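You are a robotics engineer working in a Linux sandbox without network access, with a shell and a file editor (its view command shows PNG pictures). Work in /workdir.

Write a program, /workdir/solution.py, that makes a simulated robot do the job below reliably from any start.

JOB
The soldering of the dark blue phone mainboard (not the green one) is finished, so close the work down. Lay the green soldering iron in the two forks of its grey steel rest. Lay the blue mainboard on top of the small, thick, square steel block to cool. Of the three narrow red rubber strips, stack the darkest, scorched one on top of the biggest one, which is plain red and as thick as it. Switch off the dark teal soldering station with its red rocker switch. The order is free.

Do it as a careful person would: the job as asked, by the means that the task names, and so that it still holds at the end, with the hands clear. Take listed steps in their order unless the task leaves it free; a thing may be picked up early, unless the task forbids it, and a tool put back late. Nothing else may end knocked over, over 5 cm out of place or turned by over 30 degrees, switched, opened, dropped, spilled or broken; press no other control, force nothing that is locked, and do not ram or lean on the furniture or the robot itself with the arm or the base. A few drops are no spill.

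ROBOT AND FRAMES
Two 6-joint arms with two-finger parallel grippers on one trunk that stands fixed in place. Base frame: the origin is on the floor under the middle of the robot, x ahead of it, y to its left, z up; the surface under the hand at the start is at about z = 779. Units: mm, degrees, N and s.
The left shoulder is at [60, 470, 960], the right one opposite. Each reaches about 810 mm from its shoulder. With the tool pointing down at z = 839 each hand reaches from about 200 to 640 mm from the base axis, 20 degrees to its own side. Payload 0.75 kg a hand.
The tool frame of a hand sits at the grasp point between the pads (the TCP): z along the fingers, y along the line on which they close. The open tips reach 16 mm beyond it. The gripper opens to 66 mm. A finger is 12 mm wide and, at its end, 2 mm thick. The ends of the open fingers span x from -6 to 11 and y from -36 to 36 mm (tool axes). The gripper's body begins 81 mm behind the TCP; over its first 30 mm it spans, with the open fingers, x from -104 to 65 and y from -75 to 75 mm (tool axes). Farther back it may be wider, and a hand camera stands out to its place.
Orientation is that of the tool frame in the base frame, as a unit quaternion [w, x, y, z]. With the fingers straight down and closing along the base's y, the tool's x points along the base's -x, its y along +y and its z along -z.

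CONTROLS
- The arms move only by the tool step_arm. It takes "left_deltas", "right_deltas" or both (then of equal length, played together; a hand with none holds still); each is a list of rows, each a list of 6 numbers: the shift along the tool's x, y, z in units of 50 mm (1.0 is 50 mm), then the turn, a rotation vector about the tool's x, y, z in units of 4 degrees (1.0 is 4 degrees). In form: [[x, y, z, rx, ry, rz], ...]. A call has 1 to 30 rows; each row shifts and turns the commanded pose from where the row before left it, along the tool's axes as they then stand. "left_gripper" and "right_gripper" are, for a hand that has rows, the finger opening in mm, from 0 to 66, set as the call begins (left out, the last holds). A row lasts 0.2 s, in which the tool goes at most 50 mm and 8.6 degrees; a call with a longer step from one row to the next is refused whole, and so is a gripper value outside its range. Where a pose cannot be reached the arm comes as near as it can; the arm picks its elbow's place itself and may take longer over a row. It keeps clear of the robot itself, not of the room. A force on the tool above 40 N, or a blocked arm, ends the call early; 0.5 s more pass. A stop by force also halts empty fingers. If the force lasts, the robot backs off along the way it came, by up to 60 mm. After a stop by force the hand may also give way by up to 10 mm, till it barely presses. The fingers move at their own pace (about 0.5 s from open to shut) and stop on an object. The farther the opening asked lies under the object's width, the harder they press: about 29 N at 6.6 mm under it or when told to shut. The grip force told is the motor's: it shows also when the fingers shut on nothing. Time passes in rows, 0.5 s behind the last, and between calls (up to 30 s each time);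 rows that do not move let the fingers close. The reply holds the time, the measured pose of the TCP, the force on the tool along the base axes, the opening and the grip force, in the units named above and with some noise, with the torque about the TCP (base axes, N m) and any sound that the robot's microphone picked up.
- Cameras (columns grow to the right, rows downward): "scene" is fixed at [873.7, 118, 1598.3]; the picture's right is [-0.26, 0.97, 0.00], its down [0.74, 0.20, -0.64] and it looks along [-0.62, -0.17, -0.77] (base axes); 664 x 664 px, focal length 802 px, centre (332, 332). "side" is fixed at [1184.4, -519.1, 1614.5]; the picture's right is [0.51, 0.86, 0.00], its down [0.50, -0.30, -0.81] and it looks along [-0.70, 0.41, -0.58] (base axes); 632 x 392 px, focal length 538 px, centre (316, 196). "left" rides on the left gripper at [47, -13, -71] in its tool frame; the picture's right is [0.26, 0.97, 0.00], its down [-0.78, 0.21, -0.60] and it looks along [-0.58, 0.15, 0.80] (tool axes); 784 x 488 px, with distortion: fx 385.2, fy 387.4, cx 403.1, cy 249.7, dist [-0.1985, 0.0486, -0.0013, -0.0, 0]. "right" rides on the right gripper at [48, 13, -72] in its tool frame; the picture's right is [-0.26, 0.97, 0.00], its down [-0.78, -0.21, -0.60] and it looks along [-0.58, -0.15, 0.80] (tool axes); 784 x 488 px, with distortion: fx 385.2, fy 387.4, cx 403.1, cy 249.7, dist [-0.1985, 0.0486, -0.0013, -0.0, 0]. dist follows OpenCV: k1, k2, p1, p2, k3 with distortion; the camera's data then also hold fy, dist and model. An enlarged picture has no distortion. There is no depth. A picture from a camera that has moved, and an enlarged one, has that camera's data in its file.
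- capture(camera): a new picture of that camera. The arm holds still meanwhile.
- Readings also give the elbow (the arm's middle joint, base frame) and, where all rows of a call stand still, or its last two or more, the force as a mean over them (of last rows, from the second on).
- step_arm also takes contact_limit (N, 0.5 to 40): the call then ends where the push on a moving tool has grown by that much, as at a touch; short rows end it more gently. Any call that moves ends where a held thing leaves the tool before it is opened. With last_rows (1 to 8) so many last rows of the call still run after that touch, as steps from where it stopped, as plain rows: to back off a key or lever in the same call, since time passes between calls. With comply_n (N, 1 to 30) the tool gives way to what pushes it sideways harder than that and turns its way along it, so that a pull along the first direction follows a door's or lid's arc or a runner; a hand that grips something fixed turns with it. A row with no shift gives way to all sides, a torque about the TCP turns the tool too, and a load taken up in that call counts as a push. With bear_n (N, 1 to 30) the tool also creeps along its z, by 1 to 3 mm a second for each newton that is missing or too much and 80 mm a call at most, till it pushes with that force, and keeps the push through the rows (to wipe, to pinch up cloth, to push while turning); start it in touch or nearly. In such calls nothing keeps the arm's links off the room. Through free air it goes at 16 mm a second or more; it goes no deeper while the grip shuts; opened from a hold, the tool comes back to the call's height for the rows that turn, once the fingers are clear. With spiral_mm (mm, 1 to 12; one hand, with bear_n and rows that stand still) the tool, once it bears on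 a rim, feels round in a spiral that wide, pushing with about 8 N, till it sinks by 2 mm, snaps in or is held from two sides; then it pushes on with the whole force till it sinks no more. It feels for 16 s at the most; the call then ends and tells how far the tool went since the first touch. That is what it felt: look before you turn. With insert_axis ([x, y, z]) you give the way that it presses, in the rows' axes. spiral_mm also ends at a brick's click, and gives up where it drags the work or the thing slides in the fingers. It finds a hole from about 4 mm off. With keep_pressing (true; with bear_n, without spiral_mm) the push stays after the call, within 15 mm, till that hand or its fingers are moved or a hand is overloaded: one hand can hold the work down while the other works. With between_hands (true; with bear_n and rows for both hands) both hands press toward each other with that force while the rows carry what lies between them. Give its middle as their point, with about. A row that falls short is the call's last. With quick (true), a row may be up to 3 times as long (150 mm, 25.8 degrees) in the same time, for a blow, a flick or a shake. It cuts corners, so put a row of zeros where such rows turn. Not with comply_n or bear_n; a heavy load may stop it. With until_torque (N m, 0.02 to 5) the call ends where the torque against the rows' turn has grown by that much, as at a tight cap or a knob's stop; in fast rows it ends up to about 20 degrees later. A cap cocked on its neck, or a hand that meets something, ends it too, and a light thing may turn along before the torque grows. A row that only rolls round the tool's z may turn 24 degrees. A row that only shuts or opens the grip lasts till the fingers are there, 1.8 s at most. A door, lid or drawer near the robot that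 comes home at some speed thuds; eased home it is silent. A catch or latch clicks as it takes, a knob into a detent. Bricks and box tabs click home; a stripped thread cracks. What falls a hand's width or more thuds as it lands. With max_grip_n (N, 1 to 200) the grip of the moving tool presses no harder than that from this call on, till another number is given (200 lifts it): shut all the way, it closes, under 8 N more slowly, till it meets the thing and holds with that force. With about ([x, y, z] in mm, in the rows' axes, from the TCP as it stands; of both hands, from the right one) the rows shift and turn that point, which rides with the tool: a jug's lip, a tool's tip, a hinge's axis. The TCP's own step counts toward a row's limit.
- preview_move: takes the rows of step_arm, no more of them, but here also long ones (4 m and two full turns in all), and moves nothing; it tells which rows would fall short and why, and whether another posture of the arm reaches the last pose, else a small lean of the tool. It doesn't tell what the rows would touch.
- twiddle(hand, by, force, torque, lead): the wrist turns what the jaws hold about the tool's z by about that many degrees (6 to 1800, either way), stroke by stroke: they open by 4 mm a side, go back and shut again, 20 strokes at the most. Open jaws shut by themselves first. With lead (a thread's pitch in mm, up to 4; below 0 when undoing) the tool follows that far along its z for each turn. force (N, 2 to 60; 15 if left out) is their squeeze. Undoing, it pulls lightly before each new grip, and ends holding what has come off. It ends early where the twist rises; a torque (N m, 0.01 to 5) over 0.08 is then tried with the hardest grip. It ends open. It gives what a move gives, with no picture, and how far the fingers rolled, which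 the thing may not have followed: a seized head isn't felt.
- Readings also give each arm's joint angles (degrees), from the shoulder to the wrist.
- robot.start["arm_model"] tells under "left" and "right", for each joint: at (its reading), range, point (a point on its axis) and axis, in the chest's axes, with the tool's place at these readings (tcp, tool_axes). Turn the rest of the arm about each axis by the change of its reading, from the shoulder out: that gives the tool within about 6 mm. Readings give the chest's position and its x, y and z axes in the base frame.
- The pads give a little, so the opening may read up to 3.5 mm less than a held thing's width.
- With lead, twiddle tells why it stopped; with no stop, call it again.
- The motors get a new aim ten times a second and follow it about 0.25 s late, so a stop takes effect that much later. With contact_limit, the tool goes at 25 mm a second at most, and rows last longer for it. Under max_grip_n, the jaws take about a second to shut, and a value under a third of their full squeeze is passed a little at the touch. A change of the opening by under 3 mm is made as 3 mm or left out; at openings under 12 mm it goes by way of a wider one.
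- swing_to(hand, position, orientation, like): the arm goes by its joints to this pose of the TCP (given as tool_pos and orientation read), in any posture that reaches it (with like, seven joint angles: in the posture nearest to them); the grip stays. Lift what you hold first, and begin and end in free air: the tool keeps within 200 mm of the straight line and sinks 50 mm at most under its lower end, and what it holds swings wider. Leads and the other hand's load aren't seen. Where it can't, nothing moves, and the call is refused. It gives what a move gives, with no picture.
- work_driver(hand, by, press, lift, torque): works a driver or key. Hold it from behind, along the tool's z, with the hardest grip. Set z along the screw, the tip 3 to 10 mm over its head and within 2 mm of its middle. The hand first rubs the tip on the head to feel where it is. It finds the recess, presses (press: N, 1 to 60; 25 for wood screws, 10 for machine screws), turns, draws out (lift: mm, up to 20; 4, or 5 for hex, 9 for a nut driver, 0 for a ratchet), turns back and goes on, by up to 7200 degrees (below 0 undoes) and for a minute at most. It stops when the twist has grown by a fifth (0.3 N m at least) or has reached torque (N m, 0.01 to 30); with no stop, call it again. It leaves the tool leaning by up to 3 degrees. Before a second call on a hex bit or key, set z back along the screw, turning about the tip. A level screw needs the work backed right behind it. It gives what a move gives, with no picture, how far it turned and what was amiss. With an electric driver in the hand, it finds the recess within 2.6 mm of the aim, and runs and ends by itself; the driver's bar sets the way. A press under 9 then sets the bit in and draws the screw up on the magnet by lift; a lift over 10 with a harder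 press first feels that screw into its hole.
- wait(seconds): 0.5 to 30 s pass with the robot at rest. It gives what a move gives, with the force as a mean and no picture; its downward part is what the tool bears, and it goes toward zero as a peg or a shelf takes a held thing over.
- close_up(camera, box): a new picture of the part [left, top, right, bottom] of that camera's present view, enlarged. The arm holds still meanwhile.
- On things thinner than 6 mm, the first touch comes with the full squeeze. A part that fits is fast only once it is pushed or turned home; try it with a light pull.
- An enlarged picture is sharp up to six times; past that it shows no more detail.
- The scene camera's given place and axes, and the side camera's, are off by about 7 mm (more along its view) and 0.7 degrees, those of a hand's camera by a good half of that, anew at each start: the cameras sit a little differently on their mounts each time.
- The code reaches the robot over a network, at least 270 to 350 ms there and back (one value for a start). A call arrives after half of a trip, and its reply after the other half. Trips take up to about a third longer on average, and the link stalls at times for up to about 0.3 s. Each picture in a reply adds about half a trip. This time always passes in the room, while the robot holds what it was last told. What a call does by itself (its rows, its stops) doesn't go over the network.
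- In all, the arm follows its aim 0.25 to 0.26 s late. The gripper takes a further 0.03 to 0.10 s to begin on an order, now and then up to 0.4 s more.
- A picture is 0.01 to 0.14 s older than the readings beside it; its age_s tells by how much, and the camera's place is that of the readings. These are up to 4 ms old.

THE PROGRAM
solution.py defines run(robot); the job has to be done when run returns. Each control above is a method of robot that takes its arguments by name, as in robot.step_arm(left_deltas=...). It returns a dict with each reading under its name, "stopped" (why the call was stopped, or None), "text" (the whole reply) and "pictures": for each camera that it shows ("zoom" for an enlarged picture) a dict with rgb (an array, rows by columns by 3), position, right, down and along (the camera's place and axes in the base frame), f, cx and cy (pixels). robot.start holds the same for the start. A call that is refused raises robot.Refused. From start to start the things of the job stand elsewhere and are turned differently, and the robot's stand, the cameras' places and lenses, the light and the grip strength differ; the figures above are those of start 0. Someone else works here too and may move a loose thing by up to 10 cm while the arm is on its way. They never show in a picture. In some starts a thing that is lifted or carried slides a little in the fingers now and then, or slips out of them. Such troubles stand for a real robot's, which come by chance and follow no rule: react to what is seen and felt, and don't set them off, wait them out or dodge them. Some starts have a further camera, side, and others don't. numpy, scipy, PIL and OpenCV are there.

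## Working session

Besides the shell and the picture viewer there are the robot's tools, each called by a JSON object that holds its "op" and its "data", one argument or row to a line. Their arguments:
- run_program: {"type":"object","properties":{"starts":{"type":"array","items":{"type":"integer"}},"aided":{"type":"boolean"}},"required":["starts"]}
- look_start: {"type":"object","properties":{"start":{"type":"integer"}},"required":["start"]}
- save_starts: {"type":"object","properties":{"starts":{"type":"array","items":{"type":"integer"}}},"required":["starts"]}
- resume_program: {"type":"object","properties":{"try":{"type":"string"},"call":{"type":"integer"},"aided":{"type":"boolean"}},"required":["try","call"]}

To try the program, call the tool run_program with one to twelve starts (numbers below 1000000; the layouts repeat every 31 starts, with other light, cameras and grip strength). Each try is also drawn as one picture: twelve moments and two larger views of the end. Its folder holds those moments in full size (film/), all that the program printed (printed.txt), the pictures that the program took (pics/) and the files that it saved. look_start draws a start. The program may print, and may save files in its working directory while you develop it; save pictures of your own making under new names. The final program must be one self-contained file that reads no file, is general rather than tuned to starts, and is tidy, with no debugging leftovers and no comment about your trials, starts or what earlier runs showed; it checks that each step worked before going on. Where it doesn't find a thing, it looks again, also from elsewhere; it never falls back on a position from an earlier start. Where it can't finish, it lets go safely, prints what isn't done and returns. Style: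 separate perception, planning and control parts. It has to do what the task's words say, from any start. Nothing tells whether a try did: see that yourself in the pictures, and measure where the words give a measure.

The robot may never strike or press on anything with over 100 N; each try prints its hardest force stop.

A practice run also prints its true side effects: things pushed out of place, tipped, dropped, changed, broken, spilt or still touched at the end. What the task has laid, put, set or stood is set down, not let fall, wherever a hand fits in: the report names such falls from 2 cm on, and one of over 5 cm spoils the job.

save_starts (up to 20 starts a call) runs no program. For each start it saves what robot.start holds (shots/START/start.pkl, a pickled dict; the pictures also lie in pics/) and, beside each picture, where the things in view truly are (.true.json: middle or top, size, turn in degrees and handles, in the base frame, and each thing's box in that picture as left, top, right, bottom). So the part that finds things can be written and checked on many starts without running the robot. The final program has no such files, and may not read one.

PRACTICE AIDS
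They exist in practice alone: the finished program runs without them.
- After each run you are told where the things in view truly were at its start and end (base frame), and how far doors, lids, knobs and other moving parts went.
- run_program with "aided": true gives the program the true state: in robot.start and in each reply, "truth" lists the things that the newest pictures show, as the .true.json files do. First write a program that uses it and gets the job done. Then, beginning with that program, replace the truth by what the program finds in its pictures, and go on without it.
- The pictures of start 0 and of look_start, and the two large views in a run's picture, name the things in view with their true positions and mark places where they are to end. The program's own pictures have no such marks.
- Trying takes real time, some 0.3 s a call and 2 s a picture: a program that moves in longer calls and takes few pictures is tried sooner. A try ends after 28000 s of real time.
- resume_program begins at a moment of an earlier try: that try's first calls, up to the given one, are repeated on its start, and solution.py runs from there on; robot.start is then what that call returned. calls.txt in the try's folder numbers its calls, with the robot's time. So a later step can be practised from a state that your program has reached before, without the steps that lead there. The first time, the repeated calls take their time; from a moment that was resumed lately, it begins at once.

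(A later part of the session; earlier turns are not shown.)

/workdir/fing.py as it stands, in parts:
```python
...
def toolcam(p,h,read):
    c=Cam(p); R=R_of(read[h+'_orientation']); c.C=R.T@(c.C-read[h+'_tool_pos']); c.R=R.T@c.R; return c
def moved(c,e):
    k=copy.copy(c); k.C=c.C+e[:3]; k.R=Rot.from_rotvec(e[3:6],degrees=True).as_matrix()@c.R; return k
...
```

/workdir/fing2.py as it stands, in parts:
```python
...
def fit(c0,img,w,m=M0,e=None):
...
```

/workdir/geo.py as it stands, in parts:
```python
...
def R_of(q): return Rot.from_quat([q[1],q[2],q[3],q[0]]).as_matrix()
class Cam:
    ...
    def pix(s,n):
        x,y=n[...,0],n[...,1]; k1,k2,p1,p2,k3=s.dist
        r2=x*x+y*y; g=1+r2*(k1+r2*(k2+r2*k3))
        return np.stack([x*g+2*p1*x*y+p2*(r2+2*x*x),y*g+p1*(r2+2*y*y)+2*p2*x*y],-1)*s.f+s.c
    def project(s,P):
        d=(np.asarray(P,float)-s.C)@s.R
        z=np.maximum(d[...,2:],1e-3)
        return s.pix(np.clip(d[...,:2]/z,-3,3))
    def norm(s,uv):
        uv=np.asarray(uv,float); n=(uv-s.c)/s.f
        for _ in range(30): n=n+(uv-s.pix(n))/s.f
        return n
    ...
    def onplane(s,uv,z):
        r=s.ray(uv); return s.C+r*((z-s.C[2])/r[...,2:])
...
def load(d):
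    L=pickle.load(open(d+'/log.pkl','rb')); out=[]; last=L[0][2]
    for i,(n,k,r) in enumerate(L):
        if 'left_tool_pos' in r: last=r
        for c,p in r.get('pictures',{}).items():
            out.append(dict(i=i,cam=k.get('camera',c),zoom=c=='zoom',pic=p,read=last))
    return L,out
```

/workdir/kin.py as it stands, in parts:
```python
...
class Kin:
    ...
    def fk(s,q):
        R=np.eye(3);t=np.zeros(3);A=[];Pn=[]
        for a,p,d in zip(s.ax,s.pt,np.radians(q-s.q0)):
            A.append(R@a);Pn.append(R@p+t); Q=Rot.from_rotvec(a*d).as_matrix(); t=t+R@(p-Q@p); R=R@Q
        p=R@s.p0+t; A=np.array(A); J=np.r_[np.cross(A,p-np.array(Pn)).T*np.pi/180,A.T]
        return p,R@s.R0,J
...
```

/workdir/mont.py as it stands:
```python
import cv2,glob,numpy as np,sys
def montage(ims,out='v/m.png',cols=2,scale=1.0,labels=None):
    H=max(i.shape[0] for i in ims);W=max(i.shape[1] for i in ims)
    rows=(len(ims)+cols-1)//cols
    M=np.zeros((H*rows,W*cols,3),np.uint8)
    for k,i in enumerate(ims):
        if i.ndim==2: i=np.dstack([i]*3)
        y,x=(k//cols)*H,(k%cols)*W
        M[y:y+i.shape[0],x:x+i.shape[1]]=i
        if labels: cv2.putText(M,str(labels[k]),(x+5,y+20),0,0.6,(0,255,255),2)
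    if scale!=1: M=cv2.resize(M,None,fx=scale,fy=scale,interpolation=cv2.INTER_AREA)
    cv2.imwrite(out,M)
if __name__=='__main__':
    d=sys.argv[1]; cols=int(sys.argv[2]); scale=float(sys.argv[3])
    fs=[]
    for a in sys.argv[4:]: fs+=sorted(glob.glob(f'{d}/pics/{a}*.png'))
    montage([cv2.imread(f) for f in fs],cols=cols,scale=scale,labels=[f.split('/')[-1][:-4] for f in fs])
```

```bash
cd /workdir; cat > loc.py <<'EOF'
from fing2 import *
from kin import Kin
import time
MF=np.array([7.9,-2.58,0.,12.67,14.86,-18.55,4.44,15.39])
Z0=786.
def finger_mask(ct,w):
    m=np.zeros(ct.rgb.shape[:2],'u1')
    for s in(-1,1):
        pts=[[8,0,16],[-3,0,16],[13,15,-12],[-19,4,-30],[20,18,-18],[22,26,-30],[22,60,-30],[22,60,-50],[-40,60,-50],[-40,5,-60],[18,16,-45]]
        P=np.array([[x,s*(w/2+y),z] for x,y,z in pts],float)
        d=(P-ct.C)@ct.R; n=d[:,:2]/np.maximum(d[:,2:],5)
        hull=cv2.convexHull(n.astype('f4'))[:,0]; hull=np.concatenate([np.linspace(a,b,20) for a,b in zip(hull,np.roll(hull,-1,0))])
        cv2.fillPoly(m,[ct.pix(np.clip(hull,-1.6,1.6)).astype('i4')],1)
    return cv2.dilate(m,np.ones((11,11)))>0
def band(im,res):
    f=np.sqrt(im.astype('f4')+4); return cv2.GaussianBlur(f,(0,0),.8)-cv2.GaussianBlur(f,(0,0),5)
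def rect(c,box,z,res,hide=None,rng=1e9):
    X,Y=np.meshgrid(np.arange(box[0],box[1],res),np.arange(box[2],box[3],res),indexing='ij')
    P=np.dstack([X,Y,np.full(X.shape,z)]); uv=c.project(P).astype('f4'); d=P-c.C; dep=d@c.R[:,2]
    px=abs(c.C[2]-z)/c.f[0]*1.2
    src=c.rgb if res<1.3*px else cv2.GaussianBlur(c.rgb,(0,0),.4*res/px)
    im=cv2.remap(src,uv[...,0],uv[...,1],cv2.INTER_LINEAR)
    ok=np.ones(c.rgb.shape[:2],'u1') if hide is None else (~hide).astype('u1')
    ok[[0,-1]]=0; ok[:,[0,-1]]=0
    r=np.linalg.norm(d,axis=2)
    ok=(cv2.remap(ok,uv[...,0],uv[...,1],cv2.INTER_NEAREST)>0)&(dep>.5*r)&(r<rng)&(-d[...,2]>.42*r)
    return im,ok
class Map:
    def __init__(s,views,box):
        s.cam=views[0]; s.box=box; s.lv={}
        for res in(1.,.5):
            im=None
            for v in views:
                j,ok=rect(v,box,Z0,res)
                if im is None: im,OK=j,ok
                else: im[ok]=j[ok]; OK|=ok
            s.lv[res]=(im,OK,band(im,res))
        im,OK,b=s.lv[.5]
        eig=sum(cv2.cornerMinEigenVal(np.ascontiguousarray(b[...,k]),13) for k in range(3)); eig[cv2.erode(OK.astype('u1'),np.ones((41,41)),borderValue=0)==0]=0
        c=16; H,W=eig.shape[0]//c,eig.shape[1]//c
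        E=eig[:H*c,:W*c].reshape(H,c,W,c).transpose(0,2,1,3).reshape(H,W,-1); a=E.argmax(2); q=E.max(2)
        I,J=np.nonzero(q>np.percentile(q[q>0],35))
        ij=np.c_[I*c+a[I,J]//c,J*c+a[I,J]%c]//2*2
        s.P=np.c_[ij*.5+[box[0],box[2]],np.full(len(ij),Z0)]; s.q=q[I,J]
        s.n=(s.P-s.cam.C)@s.cam.R
        hsv=cv2.cvtColor(im,cv2.COLOR_RGB2HSV); red=((hsv[...,0]<12)|(hsv[...,0]>172))&(hsv[...,1]>110)
        s.red=cv2.blur(red.astype('f4'),(25,25))[ij[:,0],ij[:,1]]>.9
    def match(s,c,hide,res,half,rad,maxn):
        im,OK,b=s.lv[res]
        x0,y0=s.box[0],s.box[2]
        box=[max(x0,np.floor(c.C[0]-400)),min(s.box[1],np.floor(c.C[0]+400)),max(y0,np.floor(c.C[1]-400)),min(s.box[3],np.floor(c.C[1]+400))]
        j,ok=rect(c,box,Z0,res,hide,420); 
        w=ok.astype('f4')[...,None]; f=np.sqrt(j.astype('f4')+4)*w
        jb=(cv2.GaussianBlur(f,(0,0),.8)/(cv2.GaussianBlur(w,(0,0),.8)[...,None]+1e-3)-cv2.GaussianBlur(f,(0,0),5)/(cv2.GaussianBlur(w,(0,0),5)[...,None]+1e-3))*w
        full=cv2.erode(ok.astype('u1'),np.ones((2*half+1,2*half+1)),borderValue=0)
        pad=half+rad; jb=np.pad(jb,((pad,pad),(pad,pad),(0,0))); full=np.pad(full,pad)
        A=np.rint((s.P[:,:2]-[x0,y0])/res).astype(int); B=np.rint((s.P[:,:2]-[box[0],box[2]])/res).astype(int)
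        cand=np.nonzero((B>=0).all(1)&(B<ok.shape).all(1)&(A>=half).all(1)&(A<np.array(OK.shape)-half).all(1))[0]; cand=cand[full[B[cand,0]+pad,B[cand,1]+pad]>0]
        if len(cand)>maxn: cand=cand[np.linspace(0,len(cand)-1,maxn).astype(int)]
        ids=[];Q=[]
        for k in cand:
            a,bb=A[k],B[k]
            r=cv2.matchTemplate(jb[bb[0]:bb[0]+2*pad+1,bb[1]:bb[1]+2*pad+1],b[a[0]-half:a[0]+half+1,a[1]-half:a[1]+half+1],cv2.TM_CCOEFF_NORMED)
            r*=full[bb[0]+half:bb[0]+half+2*rad+1,bb[1]+half:bb[1]+half+2*rad+1]
            i,l=np.unravel_index(r.argmax(),r.shape)
            if r[i,l]<.55 or not(0<i<2*rad and 0<l<2*rad) or r[i-1:i+2,l-1:l+2].min()<=0: continue
            H=np.array([[r[i+1,l]+r[i-1,l]-2*r[i,l],(r[i+1,l+1]+r[i-1,l-1]-r[i+1,l-1]-r[i-1,l+1])/4],[0,r[i,l+1]+r[i,l-1]-2*r[i,l]]]); H[1,0]=H[0,1]
            if np.linalg.eigvalsh(-H)[0]<.015: continue
            d=-np.linalg.solve(H,[(r[i+1,l]-r[i-1,l])/2,(r[i,l+1]-r[i,l-1])/2])
            ids.append(k); Q.append(s.P[k]+np.r_[(np.array([i,l])-rad+d)*res,0])
        return np.array(ids,int),c.project(np.array(Q).reshape(-1,3))
def pnp(c,P,uv,scale,sig):
    def f(e):
        k=moved(c,e); return np.r_[((k.project(P)-uv)/scale[:,None]).ravel(),e/sig]
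    e=least_squares(f,np.zeros(6),loss='cauchy').x; k=moved(c,e); return k,np.linalg.norm(k.project(P)-uv,axis=1)/scale
def locate(mp,c,hide):
    ids,uv=mp.match(c,hide,1.,14,40,250)
    if len(ids)<8: return None
    Q=c.onplane(uv,Z0); A,inl=cv2.estimateAffine2D(mp.P[ids,:2].astype('f4'),Q[:,:2].astype('f4'),ransacReprojThreshold=6.)
    inl=inl[:,0]>0; n1=(inl.sum(),len(ids)); ids,uv=ids[inl],uv[inl]
    if len(ids)<8: return None
    sc=lambda ids:c.f[0]/np.linalg.norm(mp.P[ids]-c.C,axis=1)
    c1,r=pnp(c,mp.P[ids],uv,4*sc(ids),np.array([15,15,15,5,5,5]))
    ids,uv=mp.match(c1,hide,.5,12,20,600)
    return c1,ids,uv,n1
def bundle(mp,shots,iters=12):
    # shots: cam, ids, uv
    N=len(shots); es=np.zeros(6); cams=[s[0] for s in shots]; h=np.where(mp.red,788.,Z0)
    def pts(es,h):
        c=moved(mp.cam,es); d=mp.n@c.R.T; return c.C+d*((h-c.C[2])/d[:,2])[:,None]
    for it in range(iters):
        P=pts(es,h); dP=[(pts(es+1e-3*np.eye(6)[k],h)-P)*1e3 for k in range(6)]; dh=pts(es,h+1)-P
        n=6+6*N; H=np.zeros((n,n)); g=np.zeros(n); B=np.zeros((len(h),n)); 
        r0=h-np.where(mp.red,788,784); D=np.where(mp.red,1/(.4**2+r0**2)*(1 if it>2 else .1),1/(5**2+r0**2)); gh=D*r0
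        st=[]
        for i,(c,(_,ids,uv)) in enumerate(zip(cams,shots)):
            u0=c.project(P[ids]); sg=np.hypot(.4,.25*c.f[0]/np.linalg.norm(P[ids]-c.C,axis=1))[:,None]; r=(u0-uv)/sg
            k=max(1,8*.5**it); w=1/np.sqrt(1+(r**2).sum(1,keepdims=True)/(2*k*k)); st.append((np.linalg.norm(r,axis=1)<2).sum()); r=r*w; w=w/sg
            J=np.stack([(c.project(P[ids]+d[ids]*1e-3)-u0)*1e3*w for d in dP]+[(moved(c,1e-3*np.eye(6)[k]).project(P[ids])-u0)*1e3*w for k in range(6)],-1)
            Jh=(c.project(P[ids]+dh[ids]*1e-3)-u0)*1e3*w
            ix=np.r_[0:6,6+6*i:12+6*i]; H[np.ix_(ix,ix)]+=np.einsum('nij,nik->jk',J,J); g[ix]+=np.einsum('nij,ni->j',J,r)
            B[np.ix_(ids,ix)]+=np.einsum('nij,ni->nj',J,Jh); D[ids]+=(Jh**2).sum(1); gh[ids]+=(Jh*r).sum(1)
        w=1/np.array([7,7,7,.7,.7,.7])**2; H[:6,:6]+=np.diag(w); g[:6]+=w*es; H[6:,6:]+=np.eye(6*N)*1e-3
        S=H-B.T@(B/D[:,None]); dx=-np.linalg.solve(S,g-B.T@(gh/D)); h=h-(gh+B@dx)/D; es=es+dx[:6]
        cams=[moved(c,dx[6+6*i:12+6*i]) for i,c in enumerate(cams)]
    return es,cams,h,st
if __name__=='__main__':
  import sys
  for s in sys.argv[1:]:
    L,P=load(f'runs/005_start{s}'); t0=time.time()
    mp=Map([Cam(p['pic']) for p in P if p['cam']=='scene' and p['i']>0],[200,700,-350,350]); print('map',len(mp.P),mp.red.sum(),time.time()-t0)
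    shots=[];info=[]
    for h in['left','right']:
        Q=[p for p in P if p['cam']==h and p['read'][h+'_grip_width']>65]
        c0=toolcam(Q[0]['pic'],h,Q[0]['read']); e=fit(c0,np.max([p['pic']['rgb'].max(2) for p in Q],0),66,MF)[0]; ct=moved(c0,e)
        K=Kin(L[0][2]['arm_model'][h],np.array([0,0,960.]))
        for p in P:
            if p['cam']!=h: continue
            q=np.array(p['read'][h+'_joint angles'])[K.k]; t,R,J=K.fk(q); c=copy.copy(ct); c.rgb=p['pic']['rgb']; c.C=t+R@ct.C; c.R=R@ct.R
            o=locate(mp,c,finger_mask(ct,p['read'][h+'_grip_width']))
            if o is None or len(o[1])<15: print(h,p['i'],'fail'); continue
            shots.append(o[:3]); info.append((h,p['i'],q,t,R,ct,o[3],J))
    print(time.time()-t0); es,cams,hh,st=bundle(mp,shots); print('scene',np.round(es,1),time.time()-t0)
    out=[]
    for c,(h,i,q,t,R,ct,n1,J),sh,n in zip(cams,info,shots,st):
        Rt=c.R@ct.R.T; pt=c.C-Rt@ct.C; e=np.r_[pt-t,Rot.from_matrix(Rt@R.T).as_rotvec(degrees=True)]
        print(h,i,'%d/%d'%n1,n,len(sh[1]),np.round(t),np.round(e,1)); out.append((h,i,q,t,R,e,J,n))
    pickle.dump(out,open(f'err{s}.pkl','wb'))
EOF
time python3 loc.py 0 2
```

```text
map 2889 264 0.9407413005828857
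right 31 fail
right 33 fail
29.992005348205566
scene [  0.2  -0.1 -15.8   0.6   0.5   0. ] 30.27997088432312
left 0 92/108 283 304 [ 308.  176. 1080.] [ 11.  -10.9  -8.5   1.4  -4.1   2.6]
left 37 105/133 287 315 [389. 222. 982.] [  6.8  -8.5 -11.8   4.   -3.2   1.8]
left 39 108/133 272 314 [391. 101. 982.] [  4.6  -9.3 -12.6   3.3  -3.8   3. ]
left 41 95/123 221 284 [362. 101. 888.] [  7.8 -10.8  -5.8   1.2  -4.1   0.9]
left 43 104/139 245 312 [364.  94. 856.] [  7.2 -11.   -5.2   1.   -3.8   0.6]
left 45 126/144 233 262 [364.  93. 834.] [  7.  -11.2  -4.4   0.9  -3.8   0.4]
left 47 89/121 218 261 [327. 135. 871.] [  8.2 -11.6  -5.3   1.   -3.8   0.3]
left 49 94/121 265 311 [327. 133. 841.] [  8.  -11.9  -4.5   0.8  -3.6   0. ]
left 51 75/111 235 282 [332. 215. 874.] [  8.4 -11.6  -5.3   1.4  -3.5   0.1]
left 53 69/98 242 288 [333. 214. 851.] [  8.4 -12.7  -4.7   1.1  -3.4  -0.1]
left 55 65/71 181 208 [416. 223. 882.] [  7.3 -10.3  -4.8   1.9  -3.2   0.4]
left 57 61/71 174 197 [443. 223. 873.] [  6.7 -10.   -5.    2.1  -3.2   0.5]
left 59 43/53 133 156 [447. 222. 841.] [  5.8 -11.3  -4.1   1.9  -3.2   0.2]
right 0 66/87 164 196 [ 282.  -68. 1056.] [10.6 -4.4 -7.6 -0.8  1.3  1.2]
right 9 39/62 57 107 [ 370. -161.  982.] [ 7.9 -0.7 -3.   0.3  1.4  1.3]
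right 11 84/97 142 167 [371. -60. 982.] [ 7.8 -4.9 -3.7  0.2  1.   1.8]
right 13 87/100 141 176 [370. -57. 983.] [ 7.5 -6.9 -4.9 -0.1  1.1  1.6]
right 15 75/87 135 162 [ 329. -127.  891.] [ 9.2 -2.2 -4.2 -0.5  1.7  0.8]
right 17 53/68 129 160 [ 320. -136.  860.] [ 9.6 -2.2 -3.  -0.5  1.7  0.8]
right 19 77/87 84 97 [ 321. -134.  843.] [ 9.9 -1.9 -2.7 -0.7  1.7  0.7]
right 21 41/56 93 102 [ 316. -140.  887.] [ 9.8 -2.  -3.  -0.6  1.6  0.9]
right 23 51/82 68 115 [ 343. -270.  893.] [ 8.8  2.9 -3.4 -0.   1.6  0.8]
right 25 41/66 43 84 [ 347. -268.  866.] [  8.2   3.7 -10.8   1.3   1.6   0.4]
right 27 28/64 22 38 [ 342. -272.  890.] [ 45.9 -61.4  32.4   5.1  14.6   9.2]
right 29 32/66 23 47 [ 515. -233.  962.] [-21.3 -28.8 -17.9   9.   -7.7   2.5]
map 3054 305 0.9926326274871826
right 33 fail
30.40774416923523
scene [  0.5  -0.2 -13.7   0.4  -0.3   0. ] 30.708833694458008
left 0 133/148 250 269 [ 263.  123. 1106.] [ 1.2  0.1 -6.5  0.4 -1.7 -2.7]
left 37 119/147 294 330 [340. 222. 982.] [-0.9  0.7 -6.9  0.3 -1.4 -3.2]
left 39 126/154 265 305 [340. 101. 984.] [-3.2  1.3 -7.1 -0.1 -1.6 -2.7]
left 41 116/140 249 318 [311. 100. 890.] [-1.6  0.7 -3.2  0.3 -1.6 -3.9]
left 43 121/145 255 332 [314.  93. 858.] [-2.2  0.7 -3.1  0.4 -1.4 -3.9]
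left 45 110/112 225 273 [314.  92. 835.] [-2.4  0.6 -2.8  0.4 -1.3 -4.1]
left 47 82/99 257 301 [276. 134. 872.] [-0.4  0.4 -2.6  0.2 -1.4 -4. ]
left 49 75/88 273 317 [277. 133. 841.] [-1.5 -0.3 -2.   0.1 -1.4 -4.3]
left 51 74/95 231 265 [281. 215. 876.] [ 0.2  0.2 -3.6  0.5 -1.2 -4.2]
left 53 48/69 234 262 [283. 214. 851.] [-0.  -0.8 -2.8  0.4 -1.3 -4.3]
left 55 67/76 146 176 [366. 224. 883.] [-0.8 -0.6 -3.5  0.7 -1.1 -4.2]
left 57 56/61 172 193 [392. 224. 873.] [-2.  -1.3 -3.2  0.8 -1.5 -4.1]
left 59 42/43 120 133 [396. 221. 842.] [-2.4 -1.6 -2.5  0.8 -1.4 -4.3]
right 0 30/51 214 261 [ 278.  -84. 1055.] [-4.1  2.9 -5.   1.3  2.8  1.1]
right 9 37/52 106 151 [ 320. -162.  984.] [-5.3  6.  -1.5  2.8  2.3  0.4]
right 11 96/118 223 267 [321. -20. 983.] [-2.7  1.1 -0.7  2.4  2.5  1.3]
right 13 95/114 233 285 [321. -15. 984.] [-2.6  0.9 -1.4  2.4  2.4  1.5]
right 15 79/90 196 231 [281. -85. 891.] [-4.6  3.7 -2.1  0.7  2.4  0. ]
right 17 59/88 183 219 [270. -94. 859.] [-3.6  4.  -1.3  0.7  2.2 -0.3]
right 19 62/73 94 129 [271. -92. 842.] [-3.5  4.1 -1.4  0.5  2.1 -0.5]
right 21 40/56 52 81 [267. -98. 888.] [-4.3  4.9 -1.6  0.5  2.3 -0.3]
right 23 53/71 103 156 [ 296. -228.  896.] [-6.5  7.1 -2.8  1.   2.  -0.2]
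right 25 55/74 89 143 [ 298. -228.  865.] [-5.9  7.2 -2.7  0.9  1.7 -0.5]
right 27 30/59 44 108 [ 294. -232.  894.] [-5.7  7.4 -2.9  1.3  2.2 -0.3]
right 29 33/77 54 103 [ 467. -192.  962.] [ 2.5 -6.4 23.8  5.8  7.5 -1.2]
right 31 18/28 11 45 [ 520. -191.  907.] [ 17.6  -7.8 -16.7   2.5   4.4  -7.3]
real	1m1.498s
user	1m0.196s
sys	0m2.387s
```

```bash
cd /workdir; python3 loc.py 1 7 16 27 > /tmp/o.txt; grep scene /tmp/o.txt; cat > fitq.py <<'EOF'
from geo import *
from scipy.optimize import least_squares
np.set_printoptions(linewidth=200,suppress=True)
for s in [0,1,2,7,16,27]:
  D=pickle.load(open(f'err{s}.pkl','rb'))
  for h in['left','right']:
    d=[x for x in D if x[0]==h and x[7]>80]
    def f(x):
        o=[]
        for _,i,q,t,R,e,J,n in d:
            m=J@x[:6]+np.r_[x[6:9],0,0,0]+np.r_[R@x[9:12],R@x[12:15]]+np.r_[np.cross(np.radians(x[15:18]),t-[350,50,790]),x[15:18]]
            o.append((e-m)/[1,1,1,.3,.3,.3])
        return np.r_[np.ravel(o),x[:6]/2,x[6:9]/10,x[9:12]/2,x[12:15]/.3,x[15:18]/.5]
    r=least_squares(f,np.zeros(18),loss='soft_l1'); res=r.fun[:-18].reshape(-1,6)*[1,1,1,.3,.3,.3]
    print(s,h,len(d),np.round(r.x,1),'rms',np.round(res.std(0),2),'max',np.round(abs(res).max(0),1))
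EOF
python3 fitq.py
```

```text
scene [  0.1  -0.1 -21.9  -0.5  -0.4  -0. ] 34.383180141448975
scene [ -0.2   0.1 -17.9  -0.2   0.5   0. ] 34.36497187614441
scene [ -0.6   0.2 -24.6  -0.   -0.3  -0. ] 32.437320947647095
scene [  0.9  -0.1 -15.7   0.3   0.4   0. ] 30.84948182106018
0 left 13 [  1.1   0.4   0.   -4.   -1.8   3.3   1.3 -10.8  -1.6   0.7   0.3   0.1   0.    0.   -0.   -0.2  -0.2   0. ] rms [0.64 1.16 1.22 0.03 0.07 0.05] max [1.7 3.  3.2 0.1 0.1 0.1]
0 right 7 [-0.1  0.9 -1.   0.7  1.4 -1.1  8.8 -3.5  0.  -1.  -0.8  1.7 -0.2 -0.2 -0.  -0.1  0.1  0.2] rms [0.53 0.52 1.62 0.09 0.11 0.06] max [1.2 1.1 4.1 0.2 0.2 0.1]
1 left 13 [ -1.2   0.4  -0.2   3.4   1.5   2.1 -12.6  10.9  -3.7   2.5  -0.1   0.2   0.1   0.   -0.   -0.   -0.3   0.1] rms [0.74 1.92 2.41 0.09 0.12 0.09] max [1.9 4.2 6.2 0.2 0.2 0.2]
1 right 12 [  0.6   0.8   0.1  -1.1  -1.7   3.  -19.5  17.7  -2.2  -0.4  -2.1  -0.3   0.   -0.    0.    0.   -0.4  -0.3] rms [1.41 2.76 1.96 0.11 0.05 0.05] max [4.8 4.4 4.5 0.3 0.1 0.1]
2 left 13 [ 1.3 -0.2  0.7 -1.9 -1.  -1.7  1.   0.7 -0.6  0.5  0.6  0.4  0.1 -0.1  0.  -0.2  0.1 -0.1] rms [0.51 0.95 1.05 0.07 0.09 0.06] max [1.3 2.1 3.  0.1 0.2 0.1]
2 right 9 [-1.   0.3  0.   2.5  0.1 -2.2 -5.1  4.4  0.7 -1.4 -1.5  1.  -0.1  0.3 -0.   0.2  0.  -0.2] rms [0.39 0.99 1.07 0.08 0.05 0.07] max [0.6 1.9 2.1 0.2 0.1 0.1]
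7 left 13 [  1.    0.4  -0.7  -2.6  -1.7  -3.8   1.9 -17.5  -4.2   1.4  -0.2  -0.5   0.2  -0.1   0.   -0.1   0.1   0. ] rms [0.57 0.88 1.4  0.1  0.09 0.07] max [1.2 1.5 3.5 0.3 0.2 0.2]
7 right 11 [-0.  -0.6  0.7 -0.1 -2.   0.2  2.6 -7.4 -4.2 -1.1 -0.5  0.8 -0.   0.   0.   0.  -0.1  0.1] rms [0.89 1.47 2.37 0.63 0.51 0.05] max [1.7 2.7 6.2 2.1 1.7 0.2]
16 left 13 [ 0.2 -0.1  1.   1.8  1.5 -0.3 -8.8  5.  -2.5  1.1  1.3  0.3  0.  -0.1  0.  -0.  -0.1  0.1] rms [0.47 2.19 2.19 0.17 0.05 0.06] max [1.  5.3 5.5 0.4 0.1 0.1]
16 right 11 [  1.4   1.3  -1.1  -6.4  -0.3   1.9 -32.2  18.5  -2.8  -1.1  -2.3   1.4  -0.   -0.1   0.   -0.    0.   -0.3] rms [0.55 2.87 2.39 0.09 0.09 0.07] max [0.9 6.1 6.7 0.2 0.1 0.1]
27 left 13 [-0.4  0.1  0.7  0.6 -2.5 -2.5 13.7  2.3  0.1  0.8  0.9 -0.   0.1  0.1  0.  -0.3 -0.2 -0.2] rms [0.41 1.29 1.41 0.07 0.07 0.04] max [0.8 2.5 3.6 0.1 0.2 0.1]
27 right 8 [ 0.   0.4  0.1 -0.2 -1.7  4.1 14.8 10.2  0.2 -1.4 -2.6  1.  -0.   0.   0.  -0.1  0.1  0.1] rms [0.39 1.2  1.57 0.08 0.07 0.1 ] max [0.7 2.3 4.  0.2 0.1 0.2]
```

```bash
cd /workdir; cat > fric.py <<'EOF'
from kin import *
np.set_printoptions(linewidth=200,suppress=True)
def ik(K,p,R,q):
    for _ in range(30):
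        t,Q,J=K.fk(q); q=q+np.linalg.solve(J,np.r_[p-t,Rot.from_matrix(R@Q.T).as_rotvec(degrees=True)])*.7
    return q
for d,h in[('005_start0','left'),('005_start7','left'),('004_start0','right')]:
    L,P=load('runs/'+d); st=L[0][2]; K=Kin(st['arm_model'][h],np.array([0,0,960.]))
    p,R=np.array(st[h+'_tool_pos']),R_of(st[h+'_orientation']); q0=K.q0; print(d,h)
    for n,k,r in L:
        if h+'_deltas' in k:
            for row in k[h+'_deltas']: p=p+R@np.array(row[:3])*50; R=R@Rot.from_rotvec(np.array(row[3:])*4,degrees=True).as_matrix()
            q=np.array(r[h+'_joint angles'])[K.k]; qc=ik(K,p,R,q); print(np.round(q-q0,1),np.round(qc-q,2),len(k[h+'_deltas'])); q0=q
EOF
python3 fric.py
```

```text
005_start0 left
[-35.5 -19.6  22.5   0.6  -3.  -35.6] [ 0.13 -1.    0.42 -0.59  0.03  0.18] 8
[ 16.6  39.9 -30.   12.2  10.6  17.5] [ 0.09  0.64 -0.45  0.19  0.18 -0.09] 9
[ 10.5  20.3 -35.3   5.4  11.8  14.8] [ 0.25  0.14  0.18 -0.07 -0.14  0.21] 5
[  9.3 -16.5  44.  -18.4 -44.  -85.4] [ 0.08 -1.64  0.38  0.17 -0.1  -0.36] 17
[ 0.3  2.4  2.4  0.  -6.9  0. ] [ 0.15  0.45  0.54  0.17 -0.26  0.02] 3
[ 0.   2.1  1.1  0.2 -3.1  0. ] [ 0.15  0.35  0.57 -0.03 -0.28  0.02] 2
[  0.5 -11.9  12.6  -0.2   0.7   0.7] [ 0.17 -1.6   0.55  0.17  0.29 -0.17] 4
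[ 0.1  2.2  3.   0.  -6.9  0. ] [ 0.07  0.6   0.28  0.16  0.05 -0.16] 3
[ -8.4 -11.6  11.    0.    2.   -8.7] [-0.26 -1.25  0.49  0.16  0.29 -0.18] 5
[-0.1  2.   2.4  0.  -5.8 -0.1] [-0.16  0.66  0.37  0.16 -0.1  -0.08] 3
[ -8.5   6.5 -17.5   0.3  11.5  36.1] [-0.24  0.38 -0.1  -0.11  0.16  0.22] 9
[-2.   4.8 -5.9  0.1  1.4 42.7] [-0.24  0.39 -0.04 -0.17 -0.21  0.5 ] 9
[-0.1  3.2  1.3  0.  -4.9  0.2] [-0.14  0.4   0.71 -0.17 -0.57  0.3 ] 3
005_start7 left
[-37.  -29.3  31.    0.5  -2.5 -36.9] [ 0.03 -1.    0.53 -0.58  0.32 -0.01] 9
[ 24.6  37.1 -25.3  15.4   7.1  24.7] [ 0.36  0.92 -1.   -0.14  0.42  0.3 ] 10
[  9.8  22.8 -39.5   4.3  13.   15.3] [ 0.15  0.64 -0.61  0.01  0.24 -0.13] 5
[ 10.2 -13.6  39.1 -20.4 -39.3 -85.1] [ 0.04 -1.87  0.85  0.08 -0.55 -0.29] 17
[ 0.1  2.2  2.5  0.  -7.   0. ] [ 0.24  0.35  0.81  0.08 -0.43  0.01] 3
[ 0.   1.6  1.5  0.  -3.2  0. ] [ 0.24  0.67  0.47  0.08 -0.3   0.01] 2
[  1.5 -11.3  12.5   0.    0.5   1.5] [ 0.24 -1.76  0.84  0.08  0.05  0.01] 4
[ 0.   1.8  2.7  0.  -6.4  0. ] [ 0.24  0.67  0.89  0.08 -0.52  0.01] 3
[ -6.7 -13.1  14.3   0.1   0.2  -6.9] [-0.1  -1.16  0.57 -0.03  0.22 -0.12] 5
[-0.1  1.9  2.3  0.1 -5.8  0. ] [ 0.    0.81  0.54 -0.13 -0.11 -0.12] 3
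[ -9.8   4.5 -14.    0.1  10.3  34.2] [-0.24  0.68 -0.45 -0.2   0.22  0.62] 9
[-2.3  4.5 -5.4 -0.1  1.1 43.2] [-0.44  0.49  0.03 -0.06 -0.28 -0.1 ] 9
[-0.1  3.2  1.2  0.  -5.   0.1] [-0.34  0.59  0.86 -0.06 -0.62 -0.2 ] 3
004_start0 right
[ -8.1  -9.7  35.9   0.1 -25.5  -8.3] [-0.31 -1.45  0.92 -0.06 -0.84 -0.17] 5
[ -5.2   9.9   1.4   0.1 -12.7  -5.3] [-0.14  0.87 -0.08 -0.16 -0.77  0.08] 4
[ -0.2   0.3  -0.1   0.   -0.6 -89.9] [ 0.07  0.56  0.04 -0.24 -0.17  0.04] 15
[ 12.1  16.4 -28.2   0.2  12.   22.7] [ 0.28  0.88 -1.01 -0.42  0.37  0.64] 5
[ 0.1  2.3  0.5 -0.3 -3.5  0.3] [ 0.18  0.88  0.34 -0.12 -0.29  0.34] 1
[ 0.2  0.  -0.8 -0.3  3.6  0.1] [-0.02 -1.42 -0.71  0.18  0.27  0.24] 1
[-23.9  -1.5  -5.2  -2.3 -19.1  26. ] [-0.13  0.41 -0.34 -0.73 -0.96  0.69] 10
[ -2.2   9.1 -11.    0.9   1.2  -2.1] [-0.22  0.74 -1.   -0.34 -0.03 -0.16] 2
[ -7.4 -42.   41.2   1.9  25.7  21.2] [ 0.06 -1.18  0.25 -0.28  0.67  0.71] 10
```

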